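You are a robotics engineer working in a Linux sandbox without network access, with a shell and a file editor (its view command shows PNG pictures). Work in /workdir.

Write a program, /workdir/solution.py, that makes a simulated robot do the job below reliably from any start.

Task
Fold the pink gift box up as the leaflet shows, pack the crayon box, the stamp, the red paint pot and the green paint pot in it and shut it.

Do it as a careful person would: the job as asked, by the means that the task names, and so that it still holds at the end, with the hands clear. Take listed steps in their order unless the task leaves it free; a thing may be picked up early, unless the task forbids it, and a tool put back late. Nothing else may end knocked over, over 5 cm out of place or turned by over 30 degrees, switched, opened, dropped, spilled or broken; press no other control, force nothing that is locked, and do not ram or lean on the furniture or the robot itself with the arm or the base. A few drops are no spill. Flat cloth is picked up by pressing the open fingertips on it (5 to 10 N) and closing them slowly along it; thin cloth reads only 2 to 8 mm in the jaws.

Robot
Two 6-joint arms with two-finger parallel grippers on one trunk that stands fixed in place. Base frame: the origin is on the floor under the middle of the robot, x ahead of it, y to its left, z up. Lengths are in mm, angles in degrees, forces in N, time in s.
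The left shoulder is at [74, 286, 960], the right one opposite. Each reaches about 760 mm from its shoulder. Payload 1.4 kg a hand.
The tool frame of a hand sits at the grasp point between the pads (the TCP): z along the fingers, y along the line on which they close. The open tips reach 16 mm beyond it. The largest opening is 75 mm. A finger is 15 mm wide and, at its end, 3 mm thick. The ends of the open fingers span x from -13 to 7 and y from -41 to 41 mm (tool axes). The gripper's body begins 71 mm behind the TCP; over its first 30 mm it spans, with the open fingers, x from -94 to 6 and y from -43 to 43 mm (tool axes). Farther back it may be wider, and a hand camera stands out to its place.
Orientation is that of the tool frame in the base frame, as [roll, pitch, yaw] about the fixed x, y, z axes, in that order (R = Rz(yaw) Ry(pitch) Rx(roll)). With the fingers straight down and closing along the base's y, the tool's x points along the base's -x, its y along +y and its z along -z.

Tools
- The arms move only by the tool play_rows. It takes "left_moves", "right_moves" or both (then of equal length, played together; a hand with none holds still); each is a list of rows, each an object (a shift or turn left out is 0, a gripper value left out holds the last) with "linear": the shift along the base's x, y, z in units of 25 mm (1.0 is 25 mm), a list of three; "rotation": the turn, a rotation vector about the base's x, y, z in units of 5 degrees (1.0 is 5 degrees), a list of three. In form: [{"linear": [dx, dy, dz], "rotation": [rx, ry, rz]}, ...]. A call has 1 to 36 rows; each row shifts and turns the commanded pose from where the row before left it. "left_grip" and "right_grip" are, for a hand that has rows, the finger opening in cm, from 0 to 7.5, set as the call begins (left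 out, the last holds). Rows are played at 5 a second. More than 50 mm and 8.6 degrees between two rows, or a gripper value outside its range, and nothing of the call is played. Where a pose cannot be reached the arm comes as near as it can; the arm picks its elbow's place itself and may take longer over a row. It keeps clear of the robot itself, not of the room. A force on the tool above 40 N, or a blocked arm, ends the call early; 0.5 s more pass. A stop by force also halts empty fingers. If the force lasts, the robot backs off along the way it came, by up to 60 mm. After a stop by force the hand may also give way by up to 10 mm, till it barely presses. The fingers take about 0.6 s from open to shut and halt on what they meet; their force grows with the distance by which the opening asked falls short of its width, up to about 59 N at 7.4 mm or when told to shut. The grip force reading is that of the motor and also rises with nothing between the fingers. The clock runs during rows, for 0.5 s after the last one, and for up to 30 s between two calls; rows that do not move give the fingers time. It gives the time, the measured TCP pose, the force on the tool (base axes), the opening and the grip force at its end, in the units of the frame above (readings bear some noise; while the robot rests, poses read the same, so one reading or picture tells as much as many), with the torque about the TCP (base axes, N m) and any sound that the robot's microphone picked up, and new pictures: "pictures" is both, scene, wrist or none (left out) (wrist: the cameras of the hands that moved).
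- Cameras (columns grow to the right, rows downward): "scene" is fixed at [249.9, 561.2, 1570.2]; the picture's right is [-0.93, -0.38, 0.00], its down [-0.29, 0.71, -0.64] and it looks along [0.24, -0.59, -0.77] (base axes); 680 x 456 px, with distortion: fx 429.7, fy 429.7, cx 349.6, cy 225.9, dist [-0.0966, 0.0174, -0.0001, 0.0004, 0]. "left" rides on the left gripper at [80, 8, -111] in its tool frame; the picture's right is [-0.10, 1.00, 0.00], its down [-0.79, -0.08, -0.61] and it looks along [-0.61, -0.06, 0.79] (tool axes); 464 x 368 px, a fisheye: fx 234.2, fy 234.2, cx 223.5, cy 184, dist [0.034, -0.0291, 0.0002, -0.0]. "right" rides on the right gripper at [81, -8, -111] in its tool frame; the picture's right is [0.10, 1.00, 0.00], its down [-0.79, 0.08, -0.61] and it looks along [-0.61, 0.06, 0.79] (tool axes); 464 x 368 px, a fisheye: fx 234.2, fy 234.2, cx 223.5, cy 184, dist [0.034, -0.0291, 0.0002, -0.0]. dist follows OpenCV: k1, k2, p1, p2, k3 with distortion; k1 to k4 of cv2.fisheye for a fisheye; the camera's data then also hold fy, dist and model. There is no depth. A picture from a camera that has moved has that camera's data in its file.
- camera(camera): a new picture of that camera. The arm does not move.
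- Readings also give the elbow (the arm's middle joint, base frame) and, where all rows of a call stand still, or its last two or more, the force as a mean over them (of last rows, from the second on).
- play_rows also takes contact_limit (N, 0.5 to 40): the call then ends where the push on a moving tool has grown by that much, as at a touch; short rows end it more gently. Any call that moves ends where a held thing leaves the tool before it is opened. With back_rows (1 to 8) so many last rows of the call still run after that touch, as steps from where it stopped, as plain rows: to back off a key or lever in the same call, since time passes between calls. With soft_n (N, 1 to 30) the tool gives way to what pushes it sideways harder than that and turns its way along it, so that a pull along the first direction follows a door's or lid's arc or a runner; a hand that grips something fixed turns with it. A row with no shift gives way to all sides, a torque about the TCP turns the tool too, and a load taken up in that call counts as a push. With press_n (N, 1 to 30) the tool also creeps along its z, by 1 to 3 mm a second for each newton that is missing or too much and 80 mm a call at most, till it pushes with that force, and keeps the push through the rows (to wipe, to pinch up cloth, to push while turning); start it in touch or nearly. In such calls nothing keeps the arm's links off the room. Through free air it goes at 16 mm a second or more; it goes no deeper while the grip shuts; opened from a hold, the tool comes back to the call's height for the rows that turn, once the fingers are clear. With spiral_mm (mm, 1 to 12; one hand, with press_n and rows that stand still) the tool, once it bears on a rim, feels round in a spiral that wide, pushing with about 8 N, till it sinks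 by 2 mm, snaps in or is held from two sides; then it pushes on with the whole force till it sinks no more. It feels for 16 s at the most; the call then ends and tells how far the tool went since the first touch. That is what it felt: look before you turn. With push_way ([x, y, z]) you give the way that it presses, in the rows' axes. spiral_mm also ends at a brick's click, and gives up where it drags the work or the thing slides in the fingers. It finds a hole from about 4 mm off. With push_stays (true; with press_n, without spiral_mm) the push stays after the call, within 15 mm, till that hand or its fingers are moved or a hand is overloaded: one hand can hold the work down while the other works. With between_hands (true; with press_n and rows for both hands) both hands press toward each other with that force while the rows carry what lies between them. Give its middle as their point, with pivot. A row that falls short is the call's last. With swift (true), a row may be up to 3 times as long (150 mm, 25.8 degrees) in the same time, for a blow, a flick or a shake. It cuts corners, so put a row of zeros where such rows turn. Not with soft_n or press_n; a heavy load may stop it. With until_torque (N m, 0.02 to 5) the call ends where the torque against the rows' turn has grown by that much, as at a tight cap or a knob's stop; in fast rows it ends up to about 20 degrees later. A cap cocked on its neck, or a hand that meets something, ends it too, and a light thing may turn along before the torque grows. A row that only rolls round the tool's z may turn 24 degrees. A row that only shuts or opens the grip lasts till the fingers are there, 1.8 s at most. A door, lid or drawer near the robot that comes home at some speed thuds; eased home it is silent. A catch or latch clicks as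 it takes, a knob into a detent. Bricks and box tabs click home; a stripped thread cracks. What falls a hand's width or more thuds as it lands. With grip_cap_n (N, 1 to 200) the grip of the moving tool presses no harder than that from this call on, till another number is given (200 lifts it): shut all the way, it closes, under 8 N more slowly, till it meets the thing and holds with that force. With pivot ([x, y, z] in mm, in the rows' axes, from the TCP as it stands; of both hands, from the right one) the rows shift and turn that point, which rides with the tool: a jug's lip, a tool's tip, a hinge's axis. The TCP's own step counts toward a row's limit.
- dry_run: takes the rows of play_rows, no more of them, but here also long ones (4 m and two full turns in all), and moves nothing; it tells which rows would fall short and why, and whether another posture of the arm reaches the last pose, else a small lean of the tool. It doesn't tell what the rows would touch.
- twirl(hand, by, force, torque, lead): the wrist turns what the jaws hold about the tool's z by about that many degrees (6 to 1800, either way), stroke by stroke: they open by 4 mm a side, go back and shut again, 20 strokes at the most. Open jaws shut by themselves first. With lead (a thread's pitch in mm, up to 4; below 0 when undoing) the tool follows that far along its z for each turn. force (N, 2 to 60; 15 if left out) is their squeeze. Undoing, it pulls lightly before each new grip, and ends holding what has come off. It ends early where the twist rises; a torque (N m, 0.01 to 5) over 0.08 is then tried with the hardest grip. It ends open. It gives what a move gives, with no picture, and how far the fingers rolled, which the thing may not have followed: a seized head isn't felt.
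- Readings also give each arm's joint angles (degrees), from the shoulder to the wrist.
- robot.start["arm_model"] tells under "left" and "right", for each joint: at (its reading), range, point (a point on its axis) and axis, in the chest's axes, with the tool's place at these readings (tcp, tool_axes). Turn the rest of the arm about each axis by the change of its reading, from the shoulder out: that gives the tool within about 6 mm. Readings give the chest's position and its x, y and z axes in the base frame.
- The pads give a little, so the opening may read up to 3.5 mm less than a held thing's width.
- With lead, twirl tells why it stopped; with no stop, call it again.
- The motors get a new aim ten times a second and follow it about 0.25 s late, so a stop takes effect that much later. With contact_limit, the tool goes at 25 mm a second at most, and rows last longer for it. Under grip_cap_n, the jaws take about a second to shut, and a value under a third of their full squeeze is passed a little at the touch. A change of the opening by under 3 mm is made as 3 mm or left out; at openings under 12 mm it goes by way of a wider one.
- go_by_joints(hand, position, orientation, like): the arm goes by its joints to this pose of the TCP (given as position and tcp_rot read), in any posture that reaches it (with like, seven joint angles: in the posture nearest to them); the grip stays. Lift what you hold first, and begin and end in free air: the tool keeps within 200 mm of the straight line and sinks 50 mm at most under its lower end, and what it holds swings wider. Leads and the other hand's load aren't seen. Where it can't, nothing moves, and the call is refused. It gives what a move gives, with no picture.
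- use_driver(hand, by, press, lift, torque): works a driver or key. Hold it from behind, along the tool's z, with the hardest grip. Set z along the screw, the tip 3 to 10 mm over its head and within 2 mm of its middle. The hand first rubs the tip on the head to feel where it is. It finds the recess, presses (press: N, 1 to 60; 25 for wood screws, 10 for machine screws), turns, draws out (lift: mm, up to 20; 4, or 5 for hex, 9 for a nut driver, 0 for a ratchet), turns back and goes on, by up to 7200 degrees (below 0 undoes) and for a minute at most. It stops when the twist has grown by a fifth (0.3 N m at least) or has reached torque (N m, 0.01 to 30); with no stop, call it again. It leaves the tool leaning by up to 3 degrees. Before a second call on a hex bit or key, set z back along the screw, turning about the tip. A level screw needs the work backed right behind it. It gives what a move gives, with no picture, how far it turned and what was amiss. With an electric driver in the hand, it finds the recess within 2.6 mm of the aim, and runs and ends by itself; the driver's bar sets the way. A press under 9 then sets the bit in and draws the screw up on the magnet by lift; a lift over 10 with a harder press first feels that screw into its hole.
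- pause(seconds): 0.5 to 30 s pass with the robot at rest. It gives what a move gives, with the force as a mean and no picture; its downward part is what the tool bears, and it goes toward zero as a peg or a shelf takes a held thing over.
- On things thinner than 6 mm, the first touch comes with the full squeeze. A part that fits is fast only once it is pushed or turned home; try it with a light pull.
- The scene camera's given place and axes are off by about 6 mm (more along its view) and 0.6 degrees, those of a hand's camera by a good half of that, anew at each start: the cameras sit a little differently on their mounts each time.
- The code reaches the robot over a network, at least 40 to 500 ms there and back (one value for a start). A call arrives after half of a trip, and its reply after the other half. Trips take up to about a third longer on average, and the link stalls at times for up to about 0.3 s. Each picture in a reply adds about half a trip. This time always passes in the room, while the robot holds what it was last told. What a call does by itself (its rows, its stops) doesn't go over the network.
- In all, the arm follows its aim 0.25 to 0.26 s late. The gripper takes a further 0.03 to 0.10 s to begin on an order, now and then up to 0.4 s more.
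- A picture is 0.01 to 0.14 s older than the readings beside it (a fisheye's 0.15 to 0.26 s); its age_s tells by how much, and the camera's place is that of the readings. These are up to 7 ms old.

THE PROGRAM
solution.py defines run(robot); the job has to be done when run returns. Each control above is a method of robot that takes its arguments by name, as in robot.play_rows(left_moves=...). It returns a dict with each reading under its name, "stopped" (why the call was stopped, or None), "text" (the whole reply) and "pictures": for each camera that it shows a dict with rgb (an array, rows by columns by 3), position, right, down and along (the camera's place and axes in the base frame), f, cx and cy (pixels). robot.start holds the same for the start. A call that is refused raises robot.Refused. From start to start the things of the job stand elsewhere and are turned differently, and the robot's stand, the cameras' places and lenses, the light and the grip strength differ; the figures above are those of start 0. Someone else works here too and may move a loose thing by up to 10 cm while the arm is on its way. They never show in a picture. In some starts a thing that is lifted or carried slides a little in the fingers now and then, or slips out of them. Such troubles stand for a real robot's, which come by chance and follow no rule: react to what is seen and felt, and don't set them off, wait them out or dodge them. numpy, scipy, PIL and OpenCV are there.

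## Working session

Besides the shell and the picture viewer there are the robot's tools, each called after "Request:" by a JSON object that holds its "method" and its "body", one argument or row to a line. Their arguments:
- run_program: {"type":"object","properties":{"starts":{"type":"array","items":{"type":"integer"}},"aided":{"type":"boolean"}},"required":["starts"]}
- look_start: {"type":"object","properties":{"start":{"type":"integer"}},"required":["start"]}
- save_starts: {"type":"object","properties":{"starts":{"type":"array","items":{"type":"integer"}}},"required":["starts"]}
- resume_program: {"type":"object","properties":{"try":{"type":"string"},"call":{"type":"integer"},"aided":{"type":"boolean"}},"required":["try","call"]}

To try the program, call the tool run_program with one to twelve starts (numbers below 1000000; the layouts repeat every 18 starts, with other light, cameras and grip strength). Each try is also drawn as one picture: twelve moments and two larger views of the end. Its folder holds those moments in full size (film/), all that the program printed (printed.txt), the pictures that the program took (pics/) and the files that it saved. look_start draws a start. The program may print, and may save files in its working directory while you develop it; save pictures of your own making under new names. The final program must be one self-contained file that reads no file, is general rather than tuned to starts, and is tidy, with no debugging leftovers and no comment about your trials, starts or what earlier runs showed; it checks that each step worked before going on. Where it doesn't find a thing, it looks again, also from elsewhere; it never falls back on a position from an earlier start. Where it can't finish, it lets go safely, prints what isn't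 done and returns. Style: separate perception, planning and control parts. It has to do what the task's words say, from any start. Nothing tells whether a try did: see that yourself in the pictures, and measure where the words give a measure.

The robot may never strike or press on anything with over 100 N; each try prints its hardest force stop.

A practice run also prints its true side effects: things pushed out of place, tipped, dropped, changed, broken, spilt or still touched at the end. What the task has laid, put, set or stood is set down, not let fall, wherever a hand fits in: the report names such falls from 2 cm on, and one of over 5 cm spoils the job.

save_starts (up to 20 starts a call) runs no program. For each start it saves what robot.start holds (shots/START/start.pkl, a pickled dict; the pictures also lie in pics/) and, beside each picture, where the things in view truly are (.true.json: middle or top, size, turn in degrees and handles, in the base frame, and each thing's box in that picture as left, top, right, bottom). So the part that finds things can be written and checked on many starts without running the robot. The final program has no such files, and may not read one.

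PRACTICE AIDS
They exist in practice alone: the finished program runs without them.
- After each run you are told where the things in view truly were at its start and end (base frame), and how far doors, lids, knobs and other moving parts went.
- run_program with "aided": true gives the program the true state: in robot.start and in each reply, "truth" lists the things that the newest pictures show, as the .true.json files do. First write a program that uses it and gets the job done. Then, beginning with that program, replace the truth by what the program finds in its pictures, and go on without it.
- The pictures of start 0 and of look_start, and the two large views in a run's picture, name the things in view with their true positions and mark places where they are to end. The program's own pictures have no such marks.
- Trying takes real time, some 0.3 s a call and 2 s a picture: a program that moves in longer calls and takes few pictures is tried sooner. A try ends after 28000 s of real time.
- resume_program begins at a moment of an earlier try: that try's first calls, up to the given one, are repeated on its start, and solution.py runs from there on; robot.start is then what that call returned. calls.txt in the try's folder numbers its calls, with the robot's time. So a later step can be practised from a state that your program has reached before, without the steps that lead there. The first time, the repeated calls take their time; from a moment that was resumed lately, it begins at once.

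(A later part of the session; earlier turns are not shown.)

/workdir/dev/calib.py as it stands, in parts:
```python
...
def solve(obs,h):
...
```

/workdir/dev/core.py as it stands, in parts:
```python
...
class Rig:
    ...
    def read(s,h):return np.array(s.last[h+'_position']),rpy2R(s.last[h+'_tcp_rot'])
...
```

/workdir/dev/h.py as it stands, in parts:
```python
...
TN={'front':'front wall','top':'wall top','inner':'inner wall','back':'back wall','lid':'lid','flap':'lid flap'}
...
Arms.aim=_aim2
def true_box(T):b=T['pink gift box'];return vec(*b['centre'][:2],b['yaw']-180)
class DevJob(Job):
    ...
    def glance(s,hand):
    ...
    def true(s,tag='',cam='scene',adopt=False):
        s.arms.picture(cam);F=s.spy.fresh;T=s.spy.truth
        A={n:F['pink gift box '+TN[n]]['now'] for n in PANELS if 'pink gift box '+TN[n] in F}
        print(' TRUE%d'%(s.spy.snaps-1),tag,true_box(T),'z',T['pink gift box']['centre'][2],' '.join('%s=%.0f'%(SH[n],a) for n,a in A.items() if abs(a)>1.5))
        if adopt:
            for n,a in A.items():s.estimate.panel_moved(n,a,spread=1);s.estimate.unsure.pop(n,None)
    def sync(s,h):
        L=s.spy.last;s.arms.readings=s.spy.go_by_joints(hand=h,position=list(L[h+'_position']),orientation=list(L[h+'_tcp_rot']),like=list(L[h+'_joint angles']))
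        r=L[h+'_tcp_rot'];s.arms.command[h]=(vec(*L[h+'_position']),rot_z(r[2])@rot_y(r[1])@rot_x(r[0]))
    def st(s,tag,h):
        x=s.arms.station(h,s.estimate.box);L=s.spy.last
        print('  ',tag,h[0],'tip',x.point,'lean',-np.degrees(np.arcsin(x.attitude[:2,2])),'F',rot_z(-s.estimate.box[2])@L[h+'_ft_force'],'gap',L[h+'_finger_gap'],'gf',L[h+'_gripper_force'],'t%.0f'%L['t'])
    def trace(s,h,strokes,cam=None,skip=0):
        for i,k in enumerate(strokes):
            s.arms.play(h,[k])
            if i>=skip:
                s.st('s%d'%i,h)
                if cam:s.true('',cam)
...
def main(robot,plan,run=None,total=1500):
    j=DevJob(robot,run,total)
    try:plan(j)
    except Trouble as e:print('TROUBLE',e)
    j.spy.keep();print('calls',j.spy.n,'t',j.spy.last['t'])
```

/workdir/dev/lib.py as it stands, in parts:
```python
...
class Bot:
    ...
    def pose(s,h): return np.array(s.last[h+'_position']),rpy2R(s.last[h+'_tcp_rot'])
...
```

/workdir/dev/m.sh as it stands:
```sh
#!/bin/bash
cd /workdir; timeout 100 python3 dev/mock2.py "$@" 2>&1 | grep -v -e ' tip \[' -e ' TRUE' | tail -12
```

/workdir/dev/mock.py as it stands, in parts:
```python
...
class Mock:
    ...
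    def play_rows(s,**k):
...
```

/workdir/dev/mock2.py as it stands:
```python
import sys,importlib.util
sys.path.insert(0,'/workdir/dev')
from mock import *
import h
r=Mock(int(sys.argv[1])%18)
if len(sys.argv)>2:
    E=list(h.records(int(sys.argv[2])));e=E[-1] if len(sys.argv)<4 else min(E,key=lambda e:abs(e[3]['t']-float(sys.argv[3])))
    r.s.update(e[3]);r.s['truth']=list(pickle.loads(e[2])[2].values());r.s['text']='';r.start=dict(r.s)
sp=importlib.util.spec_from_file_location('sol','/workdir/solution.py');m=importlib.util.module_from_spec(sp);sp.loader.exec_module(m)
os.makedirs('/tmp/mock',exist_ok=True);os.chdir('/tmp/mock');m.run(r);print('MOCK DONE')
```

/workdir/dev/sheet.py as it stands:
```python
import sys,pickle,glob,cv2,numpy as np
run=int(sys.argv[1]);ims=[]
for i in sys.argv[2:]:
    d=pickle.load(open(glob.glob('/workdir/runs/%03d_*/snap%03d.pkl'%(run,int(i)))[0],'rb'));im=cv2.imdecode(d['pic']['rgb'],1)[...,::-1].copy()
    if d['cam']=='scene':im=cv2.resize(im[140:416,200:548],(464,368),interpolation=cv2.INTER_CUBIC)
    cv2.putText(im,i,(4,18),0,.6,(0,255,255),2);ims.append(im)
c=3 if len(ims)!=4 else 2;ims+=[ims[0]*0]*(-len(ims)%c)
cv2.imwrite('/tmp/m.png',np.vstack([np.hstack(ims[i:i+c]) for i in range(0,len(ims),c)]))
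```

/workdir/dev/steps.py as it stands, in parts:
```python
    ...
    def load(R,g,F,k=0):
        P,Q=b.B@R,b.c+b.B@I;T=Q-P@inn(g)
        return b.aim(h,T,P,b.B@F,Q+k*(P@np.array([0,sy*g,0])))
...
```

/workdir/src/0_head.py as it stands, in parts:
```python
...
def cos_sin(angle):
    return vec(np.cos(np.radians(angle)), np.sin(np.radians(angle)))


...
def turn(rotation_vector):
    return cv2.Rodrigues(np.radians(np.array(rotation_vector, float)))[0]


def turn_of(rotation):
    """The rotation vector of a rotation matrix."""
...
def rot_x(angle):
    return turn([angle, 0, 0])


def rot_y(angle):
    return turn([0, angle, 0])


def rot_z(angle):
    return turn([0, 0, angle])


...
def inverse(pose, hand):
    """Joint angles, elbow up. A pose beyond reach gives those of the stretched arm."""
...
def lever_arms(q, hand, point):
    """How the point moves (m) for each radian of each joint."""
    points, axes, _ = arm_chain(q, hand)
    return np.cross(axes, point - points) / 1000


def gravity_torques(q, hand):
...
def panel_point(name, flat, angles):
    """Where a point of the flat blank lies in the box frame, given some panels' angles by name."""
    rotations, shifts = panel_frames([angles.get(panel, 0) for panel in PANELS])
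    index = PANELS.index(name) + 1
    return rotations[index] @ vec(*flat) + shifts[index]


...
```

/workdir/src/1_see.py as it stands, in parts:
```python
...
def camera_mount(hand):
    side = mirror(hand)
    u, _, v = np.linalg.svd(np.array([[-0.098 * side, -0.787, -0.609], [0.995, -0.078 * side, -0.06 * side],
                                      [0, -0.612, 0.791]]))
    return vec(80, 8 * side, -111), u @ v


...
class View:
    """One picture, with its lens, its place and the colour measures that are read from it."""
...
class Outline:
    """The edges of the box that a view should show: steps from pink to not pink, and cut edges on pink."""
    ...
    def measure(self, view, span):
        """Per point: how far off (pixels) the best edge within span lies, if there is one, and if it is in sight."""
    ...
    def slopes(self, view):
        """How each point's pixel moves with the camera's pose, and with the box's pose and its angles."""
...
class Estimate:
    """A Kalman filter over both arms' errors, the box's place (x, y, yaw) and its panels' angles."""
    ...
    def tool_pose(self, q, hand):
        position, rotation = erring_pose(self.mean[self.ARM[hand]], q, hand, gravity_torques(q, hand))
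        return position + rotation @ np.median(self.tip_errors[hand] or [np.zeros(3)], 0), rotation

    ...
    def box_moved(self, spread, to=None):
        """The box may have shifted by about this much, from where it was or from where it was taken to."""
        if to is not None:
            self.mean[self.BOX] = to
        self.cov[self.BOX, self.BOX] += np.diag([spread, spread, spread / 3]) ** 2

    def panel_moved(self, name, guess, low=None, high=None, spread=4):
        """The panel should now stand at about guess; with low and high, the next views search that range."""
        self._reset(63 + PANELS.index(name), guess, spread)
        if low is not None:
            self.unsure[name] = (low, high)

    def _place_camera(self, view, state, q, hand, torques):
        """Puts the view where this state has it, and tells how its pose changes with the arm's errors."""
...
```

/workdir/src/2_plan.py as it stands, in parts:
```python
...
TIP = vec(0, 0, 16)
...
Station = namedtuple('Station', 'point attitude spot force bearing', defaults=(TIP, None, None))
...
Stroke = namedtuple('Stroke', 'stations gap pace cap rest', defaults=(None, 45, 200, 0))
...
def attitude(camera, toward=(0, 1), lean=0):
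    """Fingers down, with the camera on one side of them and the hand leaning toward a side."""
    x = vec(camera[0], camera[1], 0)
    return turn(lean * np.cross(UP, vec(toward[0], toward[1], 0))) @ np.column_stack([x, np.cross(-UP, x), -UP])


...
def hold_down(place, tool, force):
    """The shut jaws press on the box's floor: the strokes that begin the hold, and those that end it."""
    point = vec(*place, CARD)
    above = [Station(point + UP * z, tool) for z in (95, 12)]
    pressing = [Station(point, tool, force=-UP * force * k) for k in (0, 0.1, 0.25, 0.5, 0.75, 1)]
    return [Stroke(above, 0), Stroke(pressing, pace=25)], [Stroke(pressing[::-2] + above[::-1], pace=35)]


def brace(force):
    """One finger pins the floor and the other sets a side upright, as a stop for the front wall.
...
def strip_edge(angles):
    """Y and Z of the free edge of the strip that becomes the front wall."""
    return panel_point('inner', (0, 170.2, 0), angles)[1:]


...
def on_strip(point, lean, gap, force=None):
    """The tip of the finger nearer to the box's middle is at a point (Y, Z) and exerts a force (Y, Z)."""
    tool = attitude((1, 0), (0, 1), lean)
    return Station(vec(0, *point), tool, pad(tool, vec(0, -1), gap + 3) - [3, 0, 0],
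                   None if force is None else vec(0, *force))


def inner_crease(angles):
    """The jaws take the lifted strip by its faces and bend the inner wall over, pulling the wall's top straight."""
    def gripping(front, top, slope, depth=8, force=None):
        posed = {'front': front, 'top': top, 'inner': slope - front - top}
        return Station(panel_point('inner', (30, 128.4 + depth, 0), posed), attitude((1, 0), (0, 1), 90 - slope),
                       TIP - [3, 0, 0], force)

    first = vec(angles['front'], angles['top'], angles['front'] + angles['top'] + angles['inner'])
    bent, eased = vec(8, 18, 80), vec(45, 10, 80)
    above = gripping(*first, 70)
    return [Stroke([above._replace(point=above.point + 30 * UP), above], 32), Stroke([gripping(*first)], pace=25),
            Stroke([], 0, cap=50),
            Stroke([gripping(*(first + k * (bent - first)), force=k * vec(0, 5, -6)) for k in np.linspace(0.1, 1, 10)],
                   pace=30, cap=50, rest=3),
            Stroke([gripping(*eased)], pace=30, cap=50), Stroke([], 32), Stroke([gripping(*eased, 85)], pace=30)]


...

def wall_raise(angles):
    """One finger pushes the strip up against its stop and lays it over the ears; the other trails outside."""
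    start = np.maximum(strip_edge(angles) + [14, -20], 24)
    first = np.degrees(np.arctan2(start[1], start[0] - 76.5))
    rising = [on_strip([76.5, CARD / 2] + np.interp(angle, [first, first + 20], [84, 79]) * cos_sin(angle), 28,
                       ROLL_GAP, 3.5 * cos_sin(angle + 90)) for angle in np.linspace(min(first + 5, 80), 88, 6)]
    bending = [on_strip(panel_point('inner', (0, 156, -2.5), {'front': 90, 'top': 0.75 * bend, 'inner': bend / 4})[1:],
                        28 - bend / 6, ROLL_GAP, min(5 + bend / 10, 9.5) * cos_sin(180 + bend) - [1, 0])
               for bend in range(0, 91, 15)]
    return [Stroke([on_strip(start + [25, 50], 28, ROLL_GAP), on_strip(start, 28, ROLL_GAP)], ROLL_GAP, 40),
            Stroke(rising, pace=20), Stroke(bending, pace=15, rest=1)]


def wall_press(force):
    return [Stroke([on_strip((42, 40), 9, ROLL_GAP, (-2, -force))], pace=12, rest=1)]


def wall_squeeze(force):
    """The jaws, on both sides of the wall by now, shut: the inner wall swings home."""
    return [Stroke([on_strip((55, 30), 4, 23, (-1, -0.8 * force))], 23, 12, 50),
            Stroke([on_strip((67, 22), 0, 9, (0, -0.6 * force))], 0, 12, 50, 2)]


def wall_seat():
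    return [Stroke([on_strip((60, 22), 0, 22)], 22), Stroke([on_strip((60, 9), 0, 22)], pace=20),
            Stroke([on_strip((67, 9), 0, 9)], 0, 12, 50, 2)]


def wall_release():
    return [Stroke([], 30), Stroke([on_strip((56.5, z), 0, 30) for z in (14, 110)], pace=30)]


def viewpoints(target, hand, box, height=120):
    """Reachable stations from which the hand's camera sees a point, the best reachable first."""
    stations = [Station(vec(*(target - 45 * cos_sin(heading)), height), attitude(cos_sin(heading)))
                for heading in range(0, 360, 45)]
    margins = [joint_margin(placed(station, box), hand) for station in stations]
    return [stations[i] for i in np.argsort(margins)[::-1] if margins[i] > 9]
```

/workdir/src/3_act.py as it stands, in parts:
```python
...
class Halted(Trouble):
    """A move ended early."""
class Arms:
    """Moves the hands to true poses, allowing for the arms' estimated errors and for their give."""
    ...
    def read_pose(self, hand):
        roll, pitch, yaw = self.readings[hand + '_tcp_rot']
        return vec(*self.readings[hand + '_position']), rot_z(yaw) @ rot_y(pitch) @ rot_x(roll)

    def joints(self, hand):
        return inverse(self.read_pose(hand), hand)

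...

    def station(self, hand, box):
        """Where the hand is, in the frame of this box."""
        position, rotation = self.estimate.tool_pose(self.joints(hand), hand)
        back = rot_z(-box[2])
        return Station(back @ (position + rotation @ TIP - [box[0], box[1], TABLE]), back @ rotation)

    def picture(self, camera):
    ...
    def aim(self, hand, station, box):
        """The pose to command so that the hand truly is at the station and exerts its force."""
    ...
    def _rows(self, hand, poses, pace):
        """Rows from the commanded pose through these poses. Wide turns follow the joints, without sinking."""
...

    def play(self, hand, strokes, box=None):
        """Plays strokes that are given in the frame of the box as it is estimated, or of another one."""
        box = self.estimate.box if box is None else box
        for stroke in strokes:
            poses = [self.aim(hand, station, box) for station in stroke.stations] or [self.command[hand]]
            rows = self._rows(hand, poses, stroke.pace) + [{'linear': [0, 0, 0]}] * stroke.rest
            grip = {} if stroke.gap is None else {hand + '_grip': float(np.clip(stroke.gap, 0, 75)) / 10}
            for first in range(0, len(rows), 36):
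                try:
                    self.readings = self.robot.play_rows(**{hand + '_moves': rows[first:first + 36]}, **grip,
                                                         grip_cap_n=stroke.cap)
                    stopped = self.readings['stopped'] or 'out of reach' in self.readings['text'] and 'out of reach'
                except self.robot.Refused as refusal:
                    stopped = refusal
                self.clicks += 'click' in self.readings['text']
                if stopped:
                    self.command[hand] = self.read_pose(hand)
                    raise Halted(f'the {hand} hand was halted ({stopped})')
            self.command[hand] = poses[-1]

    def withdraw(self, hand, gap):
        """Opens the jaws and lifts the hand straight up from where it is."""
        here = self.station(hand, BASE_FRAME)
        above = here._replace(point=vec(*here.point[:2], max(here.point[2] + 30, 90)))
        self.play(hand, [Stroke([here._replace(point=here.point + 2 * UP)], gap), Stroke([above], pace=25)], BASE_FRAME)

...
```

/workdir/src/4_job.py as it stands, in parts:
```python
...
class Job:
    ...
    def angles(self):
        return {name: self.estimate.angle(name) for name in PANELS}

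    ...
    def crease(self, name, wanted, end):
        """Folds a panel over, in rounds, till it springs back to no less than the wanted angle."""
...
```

```bash
cd /workdir; cp src/2_plan.py dev/plan_058.py; python3 - <<'E'
import re
p=open('src/2_plan.py').read()
a=p.index('def inner_crease'); b=p.index('def viewpoints')
new='''def wall_raise(angles):
    """One finger pushes the lifted strip up against its stop; the other trails outside."""
    start = np.maximum(strip_edge(angles) + [14, -20], 24)
    first = np.degrees(np.arctan2(start[1], start[0] - 76.5))
    rising = [on_strip([76.5, CARD / 2] + np.interp(angle, [first, first + 25], [84, 72]) * cos_sin(angle), 26, 46,
                       3 * cos_sin(angle + 90) - [0, 1]) for angle in np.linspace(min(first + 5, 70), 80, 5)]
    return [Stroke([on_strip(start + [25, 50], 26, 46), on_strip(start, 26, 46)], 46, 40), Stroke(rising, pace=20)]


def wall_roll():
    """That finger lays the strip over the ears and swings it home, while the other comes to back the wall."""
    strokes = []
    for bend in (0, 12, 24, 38, 52, 66, 78, 90, 105, 120, 135, 150, 165, 180):
        top = min(0.88 * bend, 88)
        reach = np.interp(bend, [0, 80, 150], [20, 28, 30])
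        tip = panel_point('inner', (0, 128.4 + reach, -2.8), {'front': 90, 'top': top, 'inner': bend - top})[1:]
        lean = np.interp(bend, [80, 165], [24, 0])
        gap = 46 if bend < 78 else (75.5 - tip[0]) / cos_sin(lean)[0]
        normal = np.interp(bend, [0, 24], [4, 8.5]) * cos_sin(180 + bend)
        strokes.append(Stroke([on_strip(tip, lean, gap, np.minimum(normal, 0) - [1, 0])], gap, 12, 50))
    return strokes


def wall_squeeze():
    return [Stroke([on_strip((67, 14), 0, 9)], 0, 12, 50, 2)]


def wall_release():
    return [Stroke([], 30), Stroke([on_strip((56.5, z), 0, 30) for z in (14, 110)], pace=30)]


'''
open('src/2_plan.py','w').write(p[:a]+new+p[b:])
p=open('src/3_act.py').read()
p=p.replace('''    def station(self, hand, box):
        """Where the hand is, in the frame of this box."""
        position, rotation = self.estimate.tool_pose(self.joints(hand), hand)
        back = rot_z(-box[2])
        return Station(back @ (position + rotation @ TIP - [box[0], box[1], TABLE]), back @ rotation)
''','''    def station(self, hand, box, spot=TIP):
        """Where the hand is, in the frame of this box."""
        position, rotation = self.estimate.tool_pose(self.joints(hand), hand)
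        back = rot_z(-box[2])
        return Station(back @ (position + rotation @ spot - [box[0], box[1], TABLE]), back @ rotation, spot)
''')
p=p.replace('''    def withdraw(self''','''    def follow(self, hand, strokes, most=8):
        """Plays strokes against a load that is known only roughly: a hand that lags pushes harder, by up to most."""
        box, extra = self.estimate.box, np.zeros(3)
        for stroke in strokes:
            stations = [s._replace(force=extra if s.force is None else s.force + extra) for s in stroke.stations]
            self.play(hand, [stroke._replace(stations=stations)])
            goal = stations[-1]
            position, rotation = self.read_pose(hand)
            levers = lever_arms(self.joints(hand), hand, position + rotation @ goal.spot) @ rot_z(box[2])
            lag = goal.point - self.station(hand, box, goal.spot).point
            extra = extra + 0.8e-3 * np.linalg.solve(levers.T @ (levers / JOINT_STIFFNESS[:, None]), lag)
            extra *= min(1, most / (np.linalg.norm(extra) + 1e-9))
            self.note(hand, goal, lag, extra)

    def note(self, *what):
        pass

    def withdraw(self''')
open('src/3_act.py','w').write(p)
p=open('dev/h.py').read()
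p=p.replace('''def true_box(T)''','''def _note(s,hand,goal,lag,extra):
    j=DevJob.spy.job
    print('   f',hand[0],'goal',goal.point,'lag',lag,'extra',extra,'gap',s.gap(hand),'gf',s.readings[hand+'_gripper_force'])
    j.nf=getattr(j,'nf',0)+1
    if getattr(j,'watch',None) and j.nf%j.watch[1]==0:j.true('',j.watch[0])
Arms.note=_note
def true_box(T)''')
open('dev/h.py','w').write(p)
E
cat > solution.py <<'E'
import sys
sys.path.insert(0,'/workdir/dev')
from h import *
def plan(j):
    j.sync('right');j.true('','right',True)
    if j.spy.mock:
        for n,a in(('front',30),('top',8),('inner',2)):j.estimate.panel_moved(n,a)
    j.arms.play('left',hold_down((0,-30),attitude((1,0),(0,-1),25),30)[1])
    B=brace(30);j.arms.play('left',B[0]);j.st('brace','left');j.true('','right',True)
    j.arms.play('right',wall_raise(j.angles()));j.st('raised','right');j.watch=('right',2)
    j.arms.follow('right',wall_roll())
    j.trace('right',wall_squeeze(),'right');j.trace('right',wall_release(),'right',1)
def run(robot):main(robot,plan,51)
E
dev/m.sh 11 51 451
```

```text
   f r goal [ 0.  53.3 68.8] lag [-3.1 -9.8 12.5] extra [0.  5.7 5.7] gap 46.0 gf 0.0
   f r goal [ 0.  47.3 63.2] lag [ -3.5 -12.5  13.1] extra [0.  4.3 6.8] gap 46.0 gf 0.0
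   f r goal [ 0.  43.3 57.2] lag [ -3.2 -12.7  11.5] extra [0.  2.9 7.5] gap 35.27208588870323 gf 0.0
   f r goal [ 0.  41.2 50.2] lag [ -3.1 -13.7  10. ] extra [0.1 1.4 7.9] gap 36.740990975969886 gf 0.0
   f r goal [ 0.  40.9 41.6] lag [-1.1 -3.2  2.5] extra [0.  1.1 7.9] gap 36.1238539657181 gf 0.0
   f r goal [ 0.  42.8 34.2] lag [ 0.2  1.  -2.1] extra [0.  1.  7.5] gap 33.55584613090786 gf 0.0
   f r goal [ 0.  46.5 27.4] lag [ 0.9  3.  -5.5] extra [-0.   1.   6.3] gap 29.305406381035706 gf 0.0
   f r goal [ 0.  52.  21.8] lag [ 1.   3.6 -7.3] extra [-0.   1.   4.6] gap 23.584952418190504 gf 0.0
   f r goal [ 0.  58.9 18.1] lag [ 0.9  3.3 -8.3] extra [-0.   1.   2.7] gap 16.564838538520583 gf 0.0
   f r goal [ 0.  66.6 16.3] lag [ 0.8  3.3 -8.9] extra [-0.   1.   0.5] gap 8.895674871835567 gf 0.0
calls 35 t 475.5999999999998
MOCK DONE
```

Request:
{"method": "resume_program", "body": {
  "try": "051_start11",
  "call": 260,
  "aided": true
}}

```text
start 11: the program ran to its end; ended at 496 s after 35 calls; force stops 0; side effects: gift box is still touched; gift box left side is still touched; picture: runs/059_start11/film.png
truly, at the start (base frame, mm): pink gift box middle [401.0, 124.0, 741.0], turned -179.0 degrees; crayon box middle [475.0, -313.0, 757.0], turned -88.0 degrees; pink gift box inside top [402.0, 122.0, 743.0], turned -179.0 degrees; stamp middle [310.0, -309.0, 758.0], turned -97.0 degrees; red paint pot middle [394.0, -273.0, 763.0], turned -111.0 degrees; green paint pot middle [392.0, -349.0, 763.0], turned -71.0 degrees; pink gift box right back ear middle [295.0, 23.0, 741.0], turned to 0.0 degrees (shut 90.0, open 0.0); pink gift box right side middle [292.0, 122.0, 741.0], turned to 0.0 degrees (shut 90.0, open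 0.0); goods board middle [390.0, -311.0, 744.0], turned -91.0 degrees; pink gift box right lid wing middle [307.0, -74.0, 741.0], turned to 0.0 degrees (shut 90.0, open 0.0); pink gift box back wall middle [404.0, 25.0, 741.0], turned to -0.0 degrees (shut 90.0, open 0.0); pink gift box lid flap middle [408.0, -158.0, 741.0], turned to 0.0 degrees (shut 90.0, open 0.0); pink gift box lid middle [406.0, -69.0, 741.0], turned to 0.0 degrees (shut 90.0, open 0.0); pink gift box right front ear middle [290.0, 223.0, 741.0], turned to -0.0 degrees (shut 90.0, open 0.0); pink gift box front wall middle [399.0, 223.0, 741.0], turned to -0.0 degrees (shut 90.0, open 0.0); pink gift box wall top middle [398.0, 249.0, 741.0], turned to -0.0 degrees (shut 90.0, open 0.0)
truly, at the end (base frame, mm): pink gift box middle [362.0, 131.0, 741.0], turned 0.0 degrees; crayon box middle [475.0, -313.0, 757.0], turned -88.0 degrees; pink gift box inside top [362.0, 132.0, 743.0], turned 0.0 degrees; stamp middle [310.0, -309.0, 758.0], turned -97.0 degrees; red paint pot middle [394.0, -273.0, 763.0], turned -111.0 degrees; green paint pot middle [392.0, -349.0, 763.0], turned -71.0 degrees; pink gift box left side middle [276.0, 131.0, 764.0], turned to 89.2 degrees (shut 90.0, open 0.0); pink gift box left back ear middle [276.0, 229.0, 764.0], turned to 0.7 degrees (shut 90.0, open 0.0); pink gift box inner wall middle [362.0, 13.0, 803.0], turned to 2.0 degrees (shut 90.0, open 0.0); pink gift box wall top middle [362.0, 25.0, 780.0], turned to 7.9 degrees (shut 90.0, open 0.0); pink gift box back wall middle [362.0, 230.0, 742.0], turned to 0.0 degrees (shut 90.0, open 0.0); pink gift box front wall middle [362.0, 40.0, 760.0], turned to 52.6 degrees (shut 90.0, open 0.0); pink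 gift box right front ear middle [427.0, 54.0, 770.0], turned to 82.9 degrees (shut 90.0, open 0.0); pink gift box left front ear middle [304.0, 56.0, 764.0], turned to 86.8 degrees (shut 90.0, open 0.0); pink gift box left lid wing middle [280.0, 327.0, 759.0], turned to 89.6 degrees (shut 90.0, open 0.0); pink gift box right side middle [454.0, 131.0, 764.0], turned to 76.1 degrees (shut 90.0, open 0.0)
truly, parts that move: pink gift box right back ear turns from 90 (shut) to 0 (open) degrees: 0 at the start, 0 to 1.2 on the way, 1.2 at the end; pink gift box right side turns from 90 (shut) to 0 (open) degrees: 0 at the start, 0 to 77.3 on the way, 76.1 at the end; pink gift box right lid wing turns from 90 (shut) to 0 (open) degrees: 0 at the start, 0 to 0 on the way, 0 at the end; pink gift box back wall turns from 90 (shut) to 0 (open) degrees: -0 at the start, -0 to -0 on the way, 0 at the end; pink gift box lid flap turns from 90 (shut) to 0 (open) degrees: 0 at the start, 0 to 0 on the way, 0 at the end; pink gift box lid turns from 90 (shut) to 0 (open) degrees: 0 at the start, 0 to 0 on the way, -0 at the end; pink gift box right front ear turns from 90 (shut) to 0 (open) degrees: -0 at the start, -0 to 98.2 on the way, 82.9 at the end; pink gift box front wall turns from 90 (shut) to 0 (open) degrees: -0 at the start, -0 to 92.2 on the way, 52.6 at the end
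3  2.  20.9] gap 62.4 gf 0.3 t463
 TRUE1  [ 363.  129. -180.] z 741.0 front=30 top=8 inner=2 s-=77 s+=89 fe-=83 fe+=83 w+=90
   raised r tip [  0.7 107.9  63.3] lean [ 0.6 27.3] F [2.9 4.  0.3] gap 46.0 gf 0.1 t468
   f r goal [ 0.  79.3 73.2] lag [  2.1  15.  -10.5] extra [-0.   2.3 -0.4] gap 46.2 gf 0.0
   f r goal [ 0.  73.5 74.4] lag [ 2.2 12.8 -7.9] extra [ 0.   4.4 -0.5] gap 46.2 gf 0.0
 TRUE2  [ 362.  129. -180.] z 741.0 front=91 top=13 inner=5 s-=76 s+=89 fe-=92 fe+=90 w+=90
   f r goal [ 0.  67.4 74.3] lag [-0.4  3.6  3.1] extra [0.  5.8 1. ] gap 46.0 gf 0.1
   f r goal [ 0.  60.1 72.5] lag [-1.1 -6.4  7.7] extra [0.1 5.5 2.2] gap 46.2 gf 0.0
 TRUE3  [ 362.  129. -180.] z 741.0 front=91 top=14 inner=6 s-=76 s+=89 fe-=92 fe+=90 w+=90
   f r goal [ 0.  53.3 68.8] lag [ -2.8 -16.4  12.2] extra [0.2 3.6 3.4] gap 46.0 gf 0.1
   f r goal [ 0.  47.3 63.2] lag [ -3.1 -20.    6.9] extra [0.2 0.2 2.5] gap 45.8 gf 0.2
 TRUE4  [ 362.  129. -180.] z 741.0 front=91 top=17 inner=4 s-=76 s+=89 fe-=94 fe+=102 w+=90
   f r goal [ 0.  43.3 57.2] lag [ -3.  -25.4   6.2] extra [ 0.3 -4.3  0.9] gap 34.4 gf 0.1
   f r goal [ 0.  41.2 50.2] lag [ -3.3 -26.   -0.8] extra [ 0.3 -7.7 -2.1] gap 36.8 gf 0.1
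 TRUE5  [ 362.  130. -180.] z 741.0 front=92 top=16 inner=2 s-=76 s+=89 fe-=96 fe+=117 w+=90
   f r goal [ 0.  40.9 41.6] lag [ -3.7 -24.7  -8.6] extra [ 0.1 -7.  -3.9] gap 36.4 gf 0.1
   f r goal [ 0.  42.8 34.2] lag [ -3.3 -22.  -16.1] extra [ 0.  -6.  -5.2] gap 32.6 gf 0.0
 TRUE6  [ 362.  130. -180.] z 741.0 front=92 top=19 inner=2 s-=76 s+=89 fe-=98 fe+=136 w+=90
   f r goal [ 0.  46.5 27.4] lag [ -2.8 -18.2 -22.4] extra [-0.  -5.  -6.2] gap 28.8 gf 0.1
   f r goal [ 0.  52.  21.8] lag [ -2.7 -13.3 -28.1] extra [-0.  -4.  -6.9] gap 22.8 gf 0.2
 TRUE7  [ 362.  130. -180.] z 741.0 front=92 top=19 inner=2 s-=76 s+=89 fe-=98 fe+=132 w+=90
   f r goal [ 0.  58.9 18.1] lag [ -0.5 -11.8 -15.9] extra [ 0.1 -3.7 -7.1] gap 16.0 gf 0.0
   f r goal [ 0.  66.6 16.3] lag [ 1.3 -5.6 -9.5] extra [ 0.2 -3.5 -7.2] gap 7.6 gf 0.1
 TRUE8  [ 362.  130. -180.] z 741.0 front=91 top=15 inner=7 s-=76 s+=89 fe-=94 fe+=111 w+=90
   s0 r tip [ 1.7 77.7 19.4] lean [ 0.1 -0.6] F [0.8 1.  1.8] gap 0.0 gf 35.6 t491
 TRUE9  [ 362.  131. -180.] z 741.0 front=91 top=15 inner=7 s-=76 s+=89 fe-=93 fe+=94 w+=90
   s1 r tip [  0.7  79.5 102.3] lean [-0.2 -1.8] F [ 6.1  7.4 -1.3] gap 30.0 gf 0.1 t495
 TRUE10  [ 362.  131. -180.] z 741.0 front=53 top=8 inner=2 s-=76 s+=89 fe-=83 fe+=87 w+=90
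calls 35 t 494.8
```

```bash
cd /workdir; python3 dev/sheet.py 59 1 2 3 4 6 8
```

```text
(no output)
```

View /tmp/m.png

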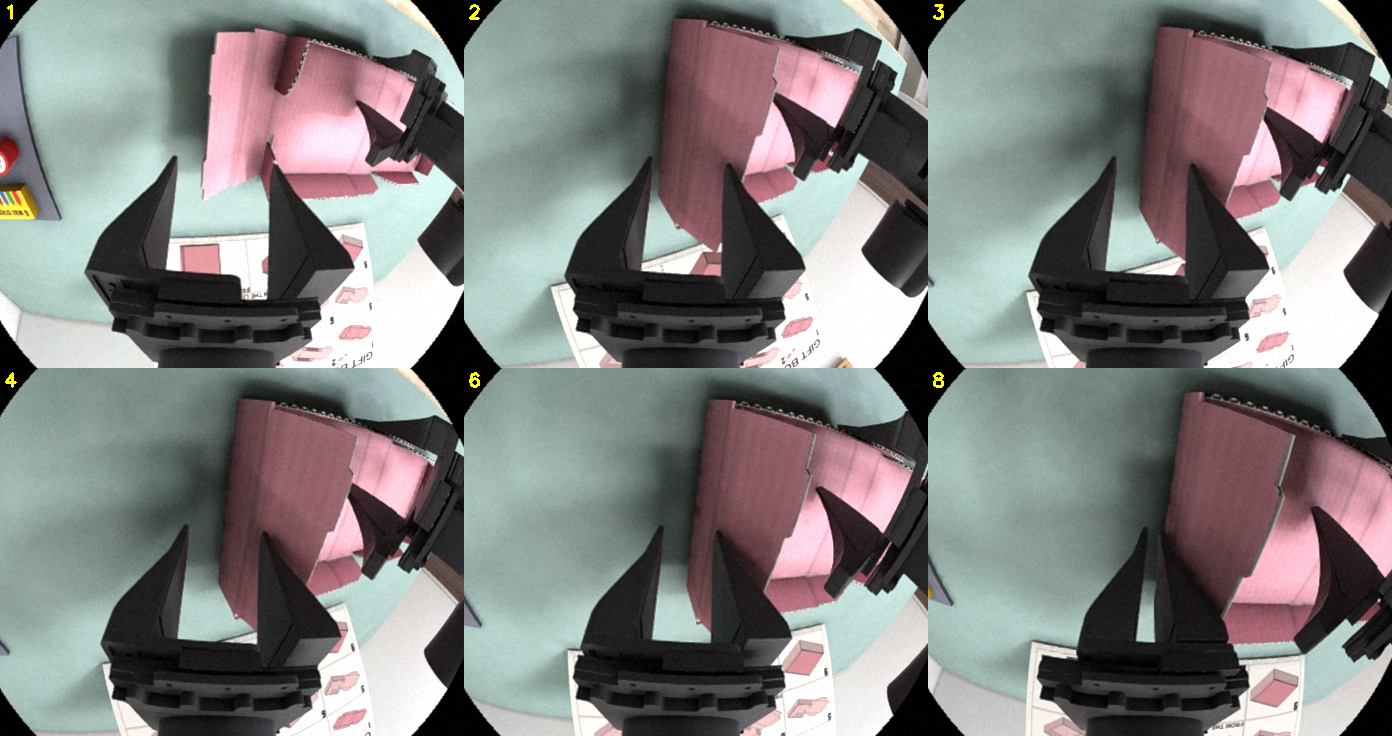

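```bash
cd /workdir; cat > dev/where.py <<'E'
"""where the fingertips truly are relative to the box (camera fit with the true box), against the readings"""
import sys;sys.path.insert(0,'/workdir/dev')
from h import *
run=int(sys.argv[1]);ims=[]
for i in sys.argv[2:]:
    d=pickle.load(open(glob.glob('/workdir/runs/%03d_*/snap%03d.pkl'%(run,int(i)))[0],'rb'));hand=d['cam']
    p=dict(d['pic']);p['rgb']=cv2.imdecode(p['rgb'],1);v=View(p);E=Estimate();E.__dict__.update(d['est']);L=d['last'];T=d['truth']
    r=L[hand+'_tcp_rot'];q=inverse((vec(*L[hand+'_position']),rot_z(r[2])@rot_y(r[1])@rot_x(r[0])),hand)
    box=E.box;ang=np.array([T['pink gift box '+TN[n]]['now'] for n in PANELS])
    E._place_camera(v,E.mean*(np.arange(83)<77),q,hand,gravity_torques(q,hand));e0,a0=v.eye.copy(),v.axes.copy()
    for span in(22,16,12,8,6,4,3,3):
        o=Outline(v,box,ang,slice(None));err,f,_=o.measure(v,span);S,_=o.slopes(v);st=np.zeros(6)
        for loose in(span,span/2.5,span/5):
            w=f/(1+((err-S@st)/max(loose,.8))**2)**2;st=np.linalg.solve(S.T@(S*w[:,None])+np.diag([.02]*3+[.2]*3),S.T@(w*err))
        v.eye=v.eye+st[:3];v.axes=turn(st[3:])@v.axes
    pl,ax=camera_mount(hand);te=np.median(E.tip_errors[hand],0);B=rot_z(-box[2]);O=vec(*box[:2],TABLE)
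    tip=lambda e,a:B@(e+a@ax.T@(TIP+te-pl)-O)
    print(i,'found',f.sum(),len(f),'read',tip(e0,a0),'seen',tip(v.eye,v.axes),'turn',B@turn_of(v.axes@a0.T),'F',B@L[hand+'_ft_force'])
    im=p['rgb'][...,::-1].copy()
    for x,ok in zip(o.pixel,f):cv2.circle(im,tuple(int(round(c)) for c in x),1,(0,255,0) if ok else(0,0,255),-1)
    ims.append(im)
c=3 if len(ims)!=4 else 2;ims+=[ims[0]*0]*(-len(ims)%c)
cv2.imwrite('/tmp/m.png',np.vstack([np.hstack(ims[i:i+c]) for i in range(0,len(ims),c)]))
E
timeout 100 python3 dev/where.py 59 1 2 3 4 6 8 9 10
```

```text
1 found 174 306 read [  1.8 146.5 115.3] seen [  2.3 149.6 115.8] turn [-0.1  0.7  0.2] F [1.1 0.1 0.1]
2 found 100 272 read [ 0.4 82.5 71.1] seen [-1.5 88.4 71.9] turn [-0.4 -0.   0.5] F [-1.9  0.7  0.4]
3 found 116 268 read [ 4.2 89.2 55.4] seen [ 2.3 94.7 56.5] turn [-0.3  0.1  0.5] F [-2.   0.5  3.2]
4 found 106 264 read [ 6.4 90.3 48. ] seen [ 4.1 96.7 49.6] turn [0.1 0.5 0.4] F [-0.8  5.7  7. ]
6 found 68 292 read [ 6.5 82.8 47.2] seen [ 5.4 90.8 47.4] turn [ 0.4  1.8 -0.5] F [ 0.4 14.4 19.5]
8 found 32 239 read [ 1.7 78.2 25.9] seen [-6.5 85.9 24.2] turn [ 0.1 -0.   0.2] F [-0.   5.7 10.4]
9 found 32 236 read [ 1.7 77.7 19.4] seen [-5.9 84.  17. ] turn [0.1 0.3 0.1] F [0.8 1.  1.8]
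10 found 156 320 read [  0.7  79.5 102.3] seen [  0.2  86.  102.4] turn [-0.2  1.1 -0.1] F [ 6.1  7.4 -1.3]
```

```bash
cd /workdir; python3 - <<'E'
p=open('src/3_act.py').read()
a=p.index('    def follow'); b=p.index('    def note')
new='''    def follow(self, hand, strokes, most=9):
        """Pushes along strokes of one station each, against a load that is known only roughly.

        The aim stays two stations ahead of the hand, and a hand that lags pushes harder, by up to most.
        Tells whether it got to the end.
        """
        box, extra, reached = self.estimate.box, np.zeros(3), 0
        path = [stroke.stations[0] for stroke in strokes]
        for _ in range(len(path) + 10):
            ahead = min(reached + 2, len(path) - 1)
            goal = path[ahead]
            self.play(hand, [strokes[ahead]._replace(stations=[goal._replace(force=goal.force + extra)])])
            if ahead == len(path) - 1:
                return True
            position, rotation = self.read_pose(hand)
            levers = lever_arms(self.joints(hand), hand, position + rotation @ goal.spot) @ rot_z(box[2])
            here = self.station(hand, box, goal.spot).point
            lag = goal.point - here
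            extra = extra + 0.8e-3 * np.linalg.solve(levers.T @ (levers / JOINT_STIFFNESS[:, None]), lag)
            extra *= min(1, most / (np.linalg.norm(extra) + 1e-9))
            reached += np.argmin([np.linalg.norm(station.point - here) for station in path[reached:ahead + 2]])
            self.note(hand, goal, lag, extra, reached)
        return False

'''
open('src/3_act.py','w').write(p[:a]+new+p[b:])
p=open('src/2_plan.py').read()
p=p.replace("for bend in (0, 12, 24, 38, 52, 66, 78, 90, 105, 120, 135, 150, 165, 180):","for bend in range(-4, 181, 8):")
p=p.replace("normal = np.interp(bend, [0, 24], [4, 8.5]) * cos_sin(180 + bend)","normal = np.interp(bend, [12, 28, 90], [3, 6, 8]) * cos_sin(180 + bend)")
p=p.replace("gap = 46 if bend < 78","gap = 46 if bend < 75")
open('src/2_plan.py','w').write(p)
p=open('dev/h.py').read()
p=p.replace("def _note(s,hand,goal,lag,extra):","def _note(s,hand,goal,lag,extra,u):").replace("print('   f',hand[0],'goal',goal.point,'lag',lag,'extra',extra,'gap',s.gap(hand),'gf',s.readings[hand+'_gripper_force'])","print('   f',u,(goal.point-lag).round(),'lag',lag.round(),'F',(goal.force+extra)[1:],'gap %.0f gf %.0f'%(s.gap(hand),s.readings[hand+'_gripper_force']))")
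open('dev/h.py','w').write(p)
E
cat > solution.py <<'E'
import sys
sys.path.insert(0,'/workdir/dev')
from h import *
def plan(j):
    j.sync('right');j.true('','right',True)
    if j.spy.mock:
        for n,a in(('front',30),('top',8),('inner',2)):j.estimate.panel_moved(n,a)
    j.arms.play('left',hold_down((0,-30),attitude((1,0),(0,-1),25),30)[1])
    B=brace(30);j.arms.play('left',B[0]);j.st('brace','left');j.true('','right',True)
    S=wall_raise(j.angles());j.arms.play('right',[S[0]._replace(stations=S[0].stations[:1],rest=1)]);j.estimate.box_moved(4);j.glance('right')
    j.arms.play('right',wall_raise(j.angles()));j.st('raised','right');j.watch=('right',3)
    print(j.arms.follow('right',wall_roll()))
    j.trace('right',wall_squeeze(),'right');j.trace('right',wall_release(),'right',1)
def run(robot):main(robot,plan,51)
E
dev/m.sh 11 51 451 | tail -3
```

```text
True
calls 30 t 475.6999999999998
MOCK DONE
```

Request:
{"method": "resume_program", "body": {
  "try": "051_start11",
  "call": 260,
  "aided": true
}}

```text
start 11: the program ran to its end; ended at 492 s after 32 calls; force stops 0; side effects: gift box is still touched; gift box front is still touched; gift box inner is still touched; picture: runs/060_start11/film.png
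truly, at the start (base frame, mm): pink gift box middle [401.0, 124.0, 741.0], turned -179.0 degrees; crayon box middle [475.0, -313.0, 757.0], turned -88.0 degrees; pink gift box inside top [402.0, 122.0, 743.0], turned -179.0 degrees; stamp middle [310.0, -309.0, 758.0], turned -97.0 degrees; red paint pot middle [394.0, -273.0, 763.0], turned -111.0 degrees; green paint pot middle [392.0, -349.0, 763.0], turned -71.0 degrees; pink gift box right back ear middle [295.0, 23.0, 741.0], turned to 0.0 degrees (shut 90.0, open 0.0); pink gift box right side middle [292.0, 122.0, 741.0], turned to 0.0 degrees (shut 90.0, open 0.0); goods board middle [390.0, -311.0, 744.0], turned -91.0 degrees; pink gift box right lid wing middle [307.0, -74.0, 741.0], turned to 0.0 degrees (shut 90.0, open 0.0); pink gift box back wall middle [404.0, 25.0, 741.0], turned to -0.0 degrees (shut 90.0, open 0.0); pink gift box lid flap middle [408.0, -158.0, 741.0], turned to 0.0 degrees (shut 90.0, open 0.0); pink gift box lid middle [406.0, -69.0, 741.0], turned to 0.0 degrees (shut 90.0, open 0.0); pink gift box right front ear middle [290.0, 223.0, 741.0], turned to -0.0 degrees (shut 90.0, open 0.0); pink gift box front wall middle [399.0, 223.0, 741.0], turned to -0.0 degrees (shut 90.0, open 0.0); pink gift box wall top middle [398.0, 249.0, 741.0], turned to -0.0 degrees (shut 90.0, open 0.0)
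truly, at the end (base frame, mm): pink gift box middle [364.0, 129.0, 742.0], turned 0.0 degrees; crayon box middle [475.0, -313.0, 757.0], turned -88.0 degrees; pink gift box inside top [364.0, 131.0, 743.0], turned 0.0 degrees; stamp middle [310.0, -309.0, 758.0], turned -97.0 degrees; red paint pot middle [394.0, -273.0, 763.0], turned -111.0 degrees; green paint pot middle [392.0, -349.0, 763.0], turned -71.0 degrees; pink gift box inner wall middle [363.0, 60.0, 767.0], turned to 108.7 degrees (shut 90.0, open 0.0); pink gift box front wall middle [363.0, 53.0, 765.0], turned to 89.8 degrees (shut 90.0, open 0.0); pink gift box wall top middle [363.0, 56.0, 788.0], turned to 69.6 degrees (shut 90.0, open 0.0); pink gift box left side middle [277.0, 130.0, 764.0], turned to 89.6 degrees (shut 90.0, open 0.0); pink gift box left front ear middle [305.0, 57.0, 765.0], turned to 89.6 degrees (shut 90.0, open 0.0); pink gift box left back ear middle [278.0, 229.0, 764.0], turned to 0.7 degrees (shut 90.0, open 0.0); pink gift box right front ear middle [422.0, 56.0, 765.0], turned to 89.6 degrees (shut 90.0, open 0.0); pink gift box back wall middle [365.0, 229.0, 742.0], turned to 0.1 degrees (shut 90.0, open 0.0); pink gift box right side middle [451.0, 129.0, 765.0], turned to 88.3 degrees (shut 90.0, open 0.0); pink gift box left lid wing middle [284.0, 326.0, 759.0], turned to 89.5 degrees (shut 90.0, open 0.0)
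truly, parts that move: pink gift box right back ear turns from 90 (shut) to 0 (open) degrees: 0 at the start, 0 to 1.2 on the way, 1.2 at the end; pink gift box right side turns from 90 (shut) to 0 (open) degrees: 0 at the start, 0 to 91.8 on the way, 88.3 at the end; pink gift box right lid wing turns from 90 (shut) to 0 (open) degrees: 0 at the start, 0 to 0 on the way, 0 at the end; pink gift box back wall turns from 90 (shut) to 0 (open) degrees: -0 at the start, -0 to 0.1 on the way, 0.1 at the end; pink gift box lid flap turns from 90 (shut) to 0 (open) degrees: 0 at the start, 0 to 0 on the way, 0 at the end; pink gift box lid turns from 90 (shut) to 0 (open) degrees: 0 at the start, 0 to 0 on the way, 0 at the end; pink gift box right front ear turns from 90 (shut) to 0 (open) degrees: -0 at the start, -0 to 104.3 on the way, 89.6 at the end; pink gift box front wall turns from 90 (shut) to 0 (open) degrees: -0 at the start, -0 to 90.7 on the way, 89.8 at the end
restored 0.2
 TRUE0  [ 363.  129. -180.] z 741.0 front=30 top=8 inner=2 s-=77 s+=78 fe-=83 fe+=83
   brace l tip [ 69.7 -44.5   1. ] lean [ -6.2 -23.5] F [ 2.4 -2.3 24.2] gap 62.4 gf 0.0 t463
 TRUE1  [ 362.  129. -180.] z 741.0 front=29 top=8 inner=2 s-=77 s+=89 fe-=83 fe+=83 w+=90
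 see2 t465 r ok 135/156 [-0.6  3.6 -0. ] 
   raised r tip [  2.4 108.7  62.5] lean [ 0.4 27.1] F [-3.9  0.7 -2.7] gap 46.0 gf 0.1 t469
   f 3 [-1. 66. 80.] lag [ 1.  8. -5.] F [-2.8 -0.9] gap 46 gf 0
   f 6 [-1. 56. 75.] lag [ 1.  5. -2.] F [-4.1 -3.8] gap 46 gf 0
   f 8 [-1. 49. 68.] lag [ 1.  0. -2.] F [-2.7 -6.6] gap 46 gf 1
 TRUE3  [ 362.  129. -180.] z 741.0 front=91 top=39 inner=14 s-=78 s+=89 fe-=98 fe+=92 w+=90
   f 10 [-1. 47. 55.] lag [ 1. -4.  3.] F [-1.4 -7.4] gap 35 gf 1
   f 13 [-2. 47. 42.] lag [ 2. -6.  7.] F [ 0.1 -6.9] gap 38 gf 0
   f 14 [-1. 46. 40.] lag [ 1. -4. -4.] F [-1.  -7.4] gap 35 gf 0
 TRUE4  [ 362.  129. -180.] z 741.0 front=90 top=91 inner=13 s-=92 s+=89 fe-=102 fe+=90 w+=90
   f 14 [-1. 45. 40.] lag [ 1. -2. -7.] F [-1.9 -9. ] gap 32 gf 0
   f 14 [-1. 45. 39.] lag [ 1. -1. -7.] F [ -2.8 -11. ] gap 32 gf 0
   f 15 [-1. 44. 38.] lag [ 1. -0. -6.] F [ -3.5 -12.7] gap 32 gf 0
 TRUE5  [ 362.  129. -180.] z 741.0 front=90 top=92 inner=14 s-=92 s+=89 fe-=101 fe+=90 w+=90
   f 15 [-1. 44. 37.] lag [ 1.  1. -9.] F [ -4.1 -14.1] gap 32 gf 0
   f 15 [-0. 45. 36.] lag [ 0.  1. -7.] F [ -4.  -14.4] gap 32 gf 0
   f 15 [-1. 44. 35.] lag [ 1.  1. -6.] F [ -3.9 -14.5] gap 32 gf 1
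 TRUE6  [ 362.  129. -180.] z 741.0 front=90 top=91 inner=21 s-=92 s+=89 fe-=99 fe+=90 w+=90
   f 16 [-1. 45. 33.] lag [ 1.  1. -4.] F [ -3.9 -14.5] gap 30 gf 7
   f 19 [ 1. 48.  7.] lag [-1.  0. 18.] F [-2.3 -8.7] gap 27 gf 2
   f 21 [ 1. 57.  6.] lag [-1.  2. 12.] F [-1.5 -2.5] gap 19 gf 19
 TRUE7  [ 362.  130. -180.] z 741.0 front=89 top=80 inner=87 s-=88 s+=89 fe-=90 fe+=90 w+=90
   >> 32 stopped in row 2 (right hand): the held thing left the tool; the commanded pose is now the measured one
TROUBLE the right hand was halted (stopped in row 2 (right hand): the held thing left the tool; the commanded pose is now the measured one)
calls 32 t 492.2
```

```bash
cd /workdir; python3 - <<'E'
p=open('src/3_act.py').read()
a=p.index('    def play'); b=p.index('    def follow')
new='''    def _send(self, hand, rows, stroke):
        """Plays rows and gives the reason why they ended early, if they did."""
        grip = {} if stroke.gap is None else {hand + '_grip': float(np.clip(stroke.gap, 0, 75)) / 10}
        for first in range(0, len(rows), 36):
            try:
                self.readings = self.robot.play_rows(**{hand + '_moves': rows[first:first + 36]}, **grip,
                                                     grip_cap_n=stroke.cap)
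            except self.robot.Refused as refusal:
                return str(refusal)
            self.clicks += 'click' in self.readings['text']
            if self.readings['stopped'] or 'out of reach' in self.readings['text']:
                return self.readings['stopped'] or 'out of reach'
        return None

    def play(self, hand, strokes, box=None, carrying=False):
        """Plays strokes that are given in the frame of the box as it is estimated, or of another one."""
        box = self.estimate.box if box is None else box
        for stroke in strokes:
            poses = [self.aim(hand, station, box) for station in stroke.stations] or [self.command[hand]]
            for tries_left in (2, 1, 0):
                rows = self._rows(hand, poses, stroke.pace) + [{'linear': [0, 0, 0]}] * stroke.rest
                stopped = self._send(hand, rows, stroke)
                self.command[hand] = self.read_pose(hand) if stopped else poses[-1]
                if not stopped:
                    break
                if carrying or 'left the tool' not in stopped or not tries_left:
                    raise Halted(f'the {hand} hand was halted ({stopped})')
                poses = poses[np.argmin([np.linalg.norm(pose[0] - self.command[hand][0]) for pose in poses]):]

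'''
open('src/3_act.py','w').write(p[:a]+new+p[b:])
p=open('src/2_plan.py').read()
a=p.index('def wall_roll'); b=p.index('def wall_release')
new='''def rolling(top, inner, reach, force, gap=None):
    """That finger bears on the strip, this far beyond the inner crease. With no gap, the other backs the wall."""
    tip = panel_point('inner', (0, 128.4 + reach, -2.8), {'front': 90, 'top': top, 'inner': inner})[1:]
    lean = np.interp(top + inner, [80, 165], [24, 0])
    gap = gap or (75.5 - tip[0]) / cos_sin(lean)[0]
    return Stroke([on_strip(tip, lean, gap, force)], gap, 12, 50)


def wall_roll():
    """Lays the strip over the ears and breaks the inner wall's crease."""
    strokes = []
    for bend in range(-4, 141, 8):
        top, push = min(0.88 * bend, 88), np.interp(bend, [12, 28, 90, 108], [3, 6, 8, 10]) * cos_sin(180 + bend)
        strokes.append(rolling(top, bend - top, np.interp(bend, [0, 80], [20, 28]), np.minimum(push, 0) - [1, 0],
                               46 if bend < 75 else None))
    return strokes


def wall_seat(drag):
    """The jaws swing the inner wall home, sliding down it so that its tabs go into their slots."""
    start = rolling(88, 45, 25, (-1, -2))
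    return [start] + [rolling(88, inner, reach, (-1, -drag)) for inner, reach in ((60, 26), (72, 29), (82, 33), (92, 38))]


def wall_squeeze(drag):
    return [Stroke([on_strip((67, 7), 0, 9, (0, -drag))], 0, 12, 20, 2)]


'''
open('src/2_plan.py','w').write(p[:a]+new+p[b:])
E
cat > solution.py <<'E'
import sys
sys.path.insert(0,'/workdir/dev')
from h import *
def plan(j):
    j.sync('right');j.true('','right',True)
    if j.spy.mock:
        for n,a in(('front',30),('top',8),('inner',2)):j.estimate.panel_moved(n,a)
    j.arms.play('left',hold_down((0,-30),attitude((1,0),(0,-1),25),30)[1])
    B=brace(30);j.arms.play('left',B[0]);j.st('brace','left')
    S=wall_raise(j.angles());j.arms.play('right',[S[0]._replace(stations=S[0].stations[:1],rest=1)]);j.estimate.box_moved(4);j.glance('right')
    j.arms.play('right',wall_raise(j.angles()));j.st('raised','right')
    print(j.arms.follow('right',wall_roll()));j.st('rolled','right');j.true('','right')
    j.trace('right',wall_seat(9),'right')
    j.trace('right',wall_squeeze(9),'right');j.trace('right',wall_release(),'right',1)
def run(robot):main(robot,plan,51)
E
dev/m.sh 11 51 451 | tail -3
```

```text
True
calls 32 t 476.29999999999984
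MOCK DONE
```

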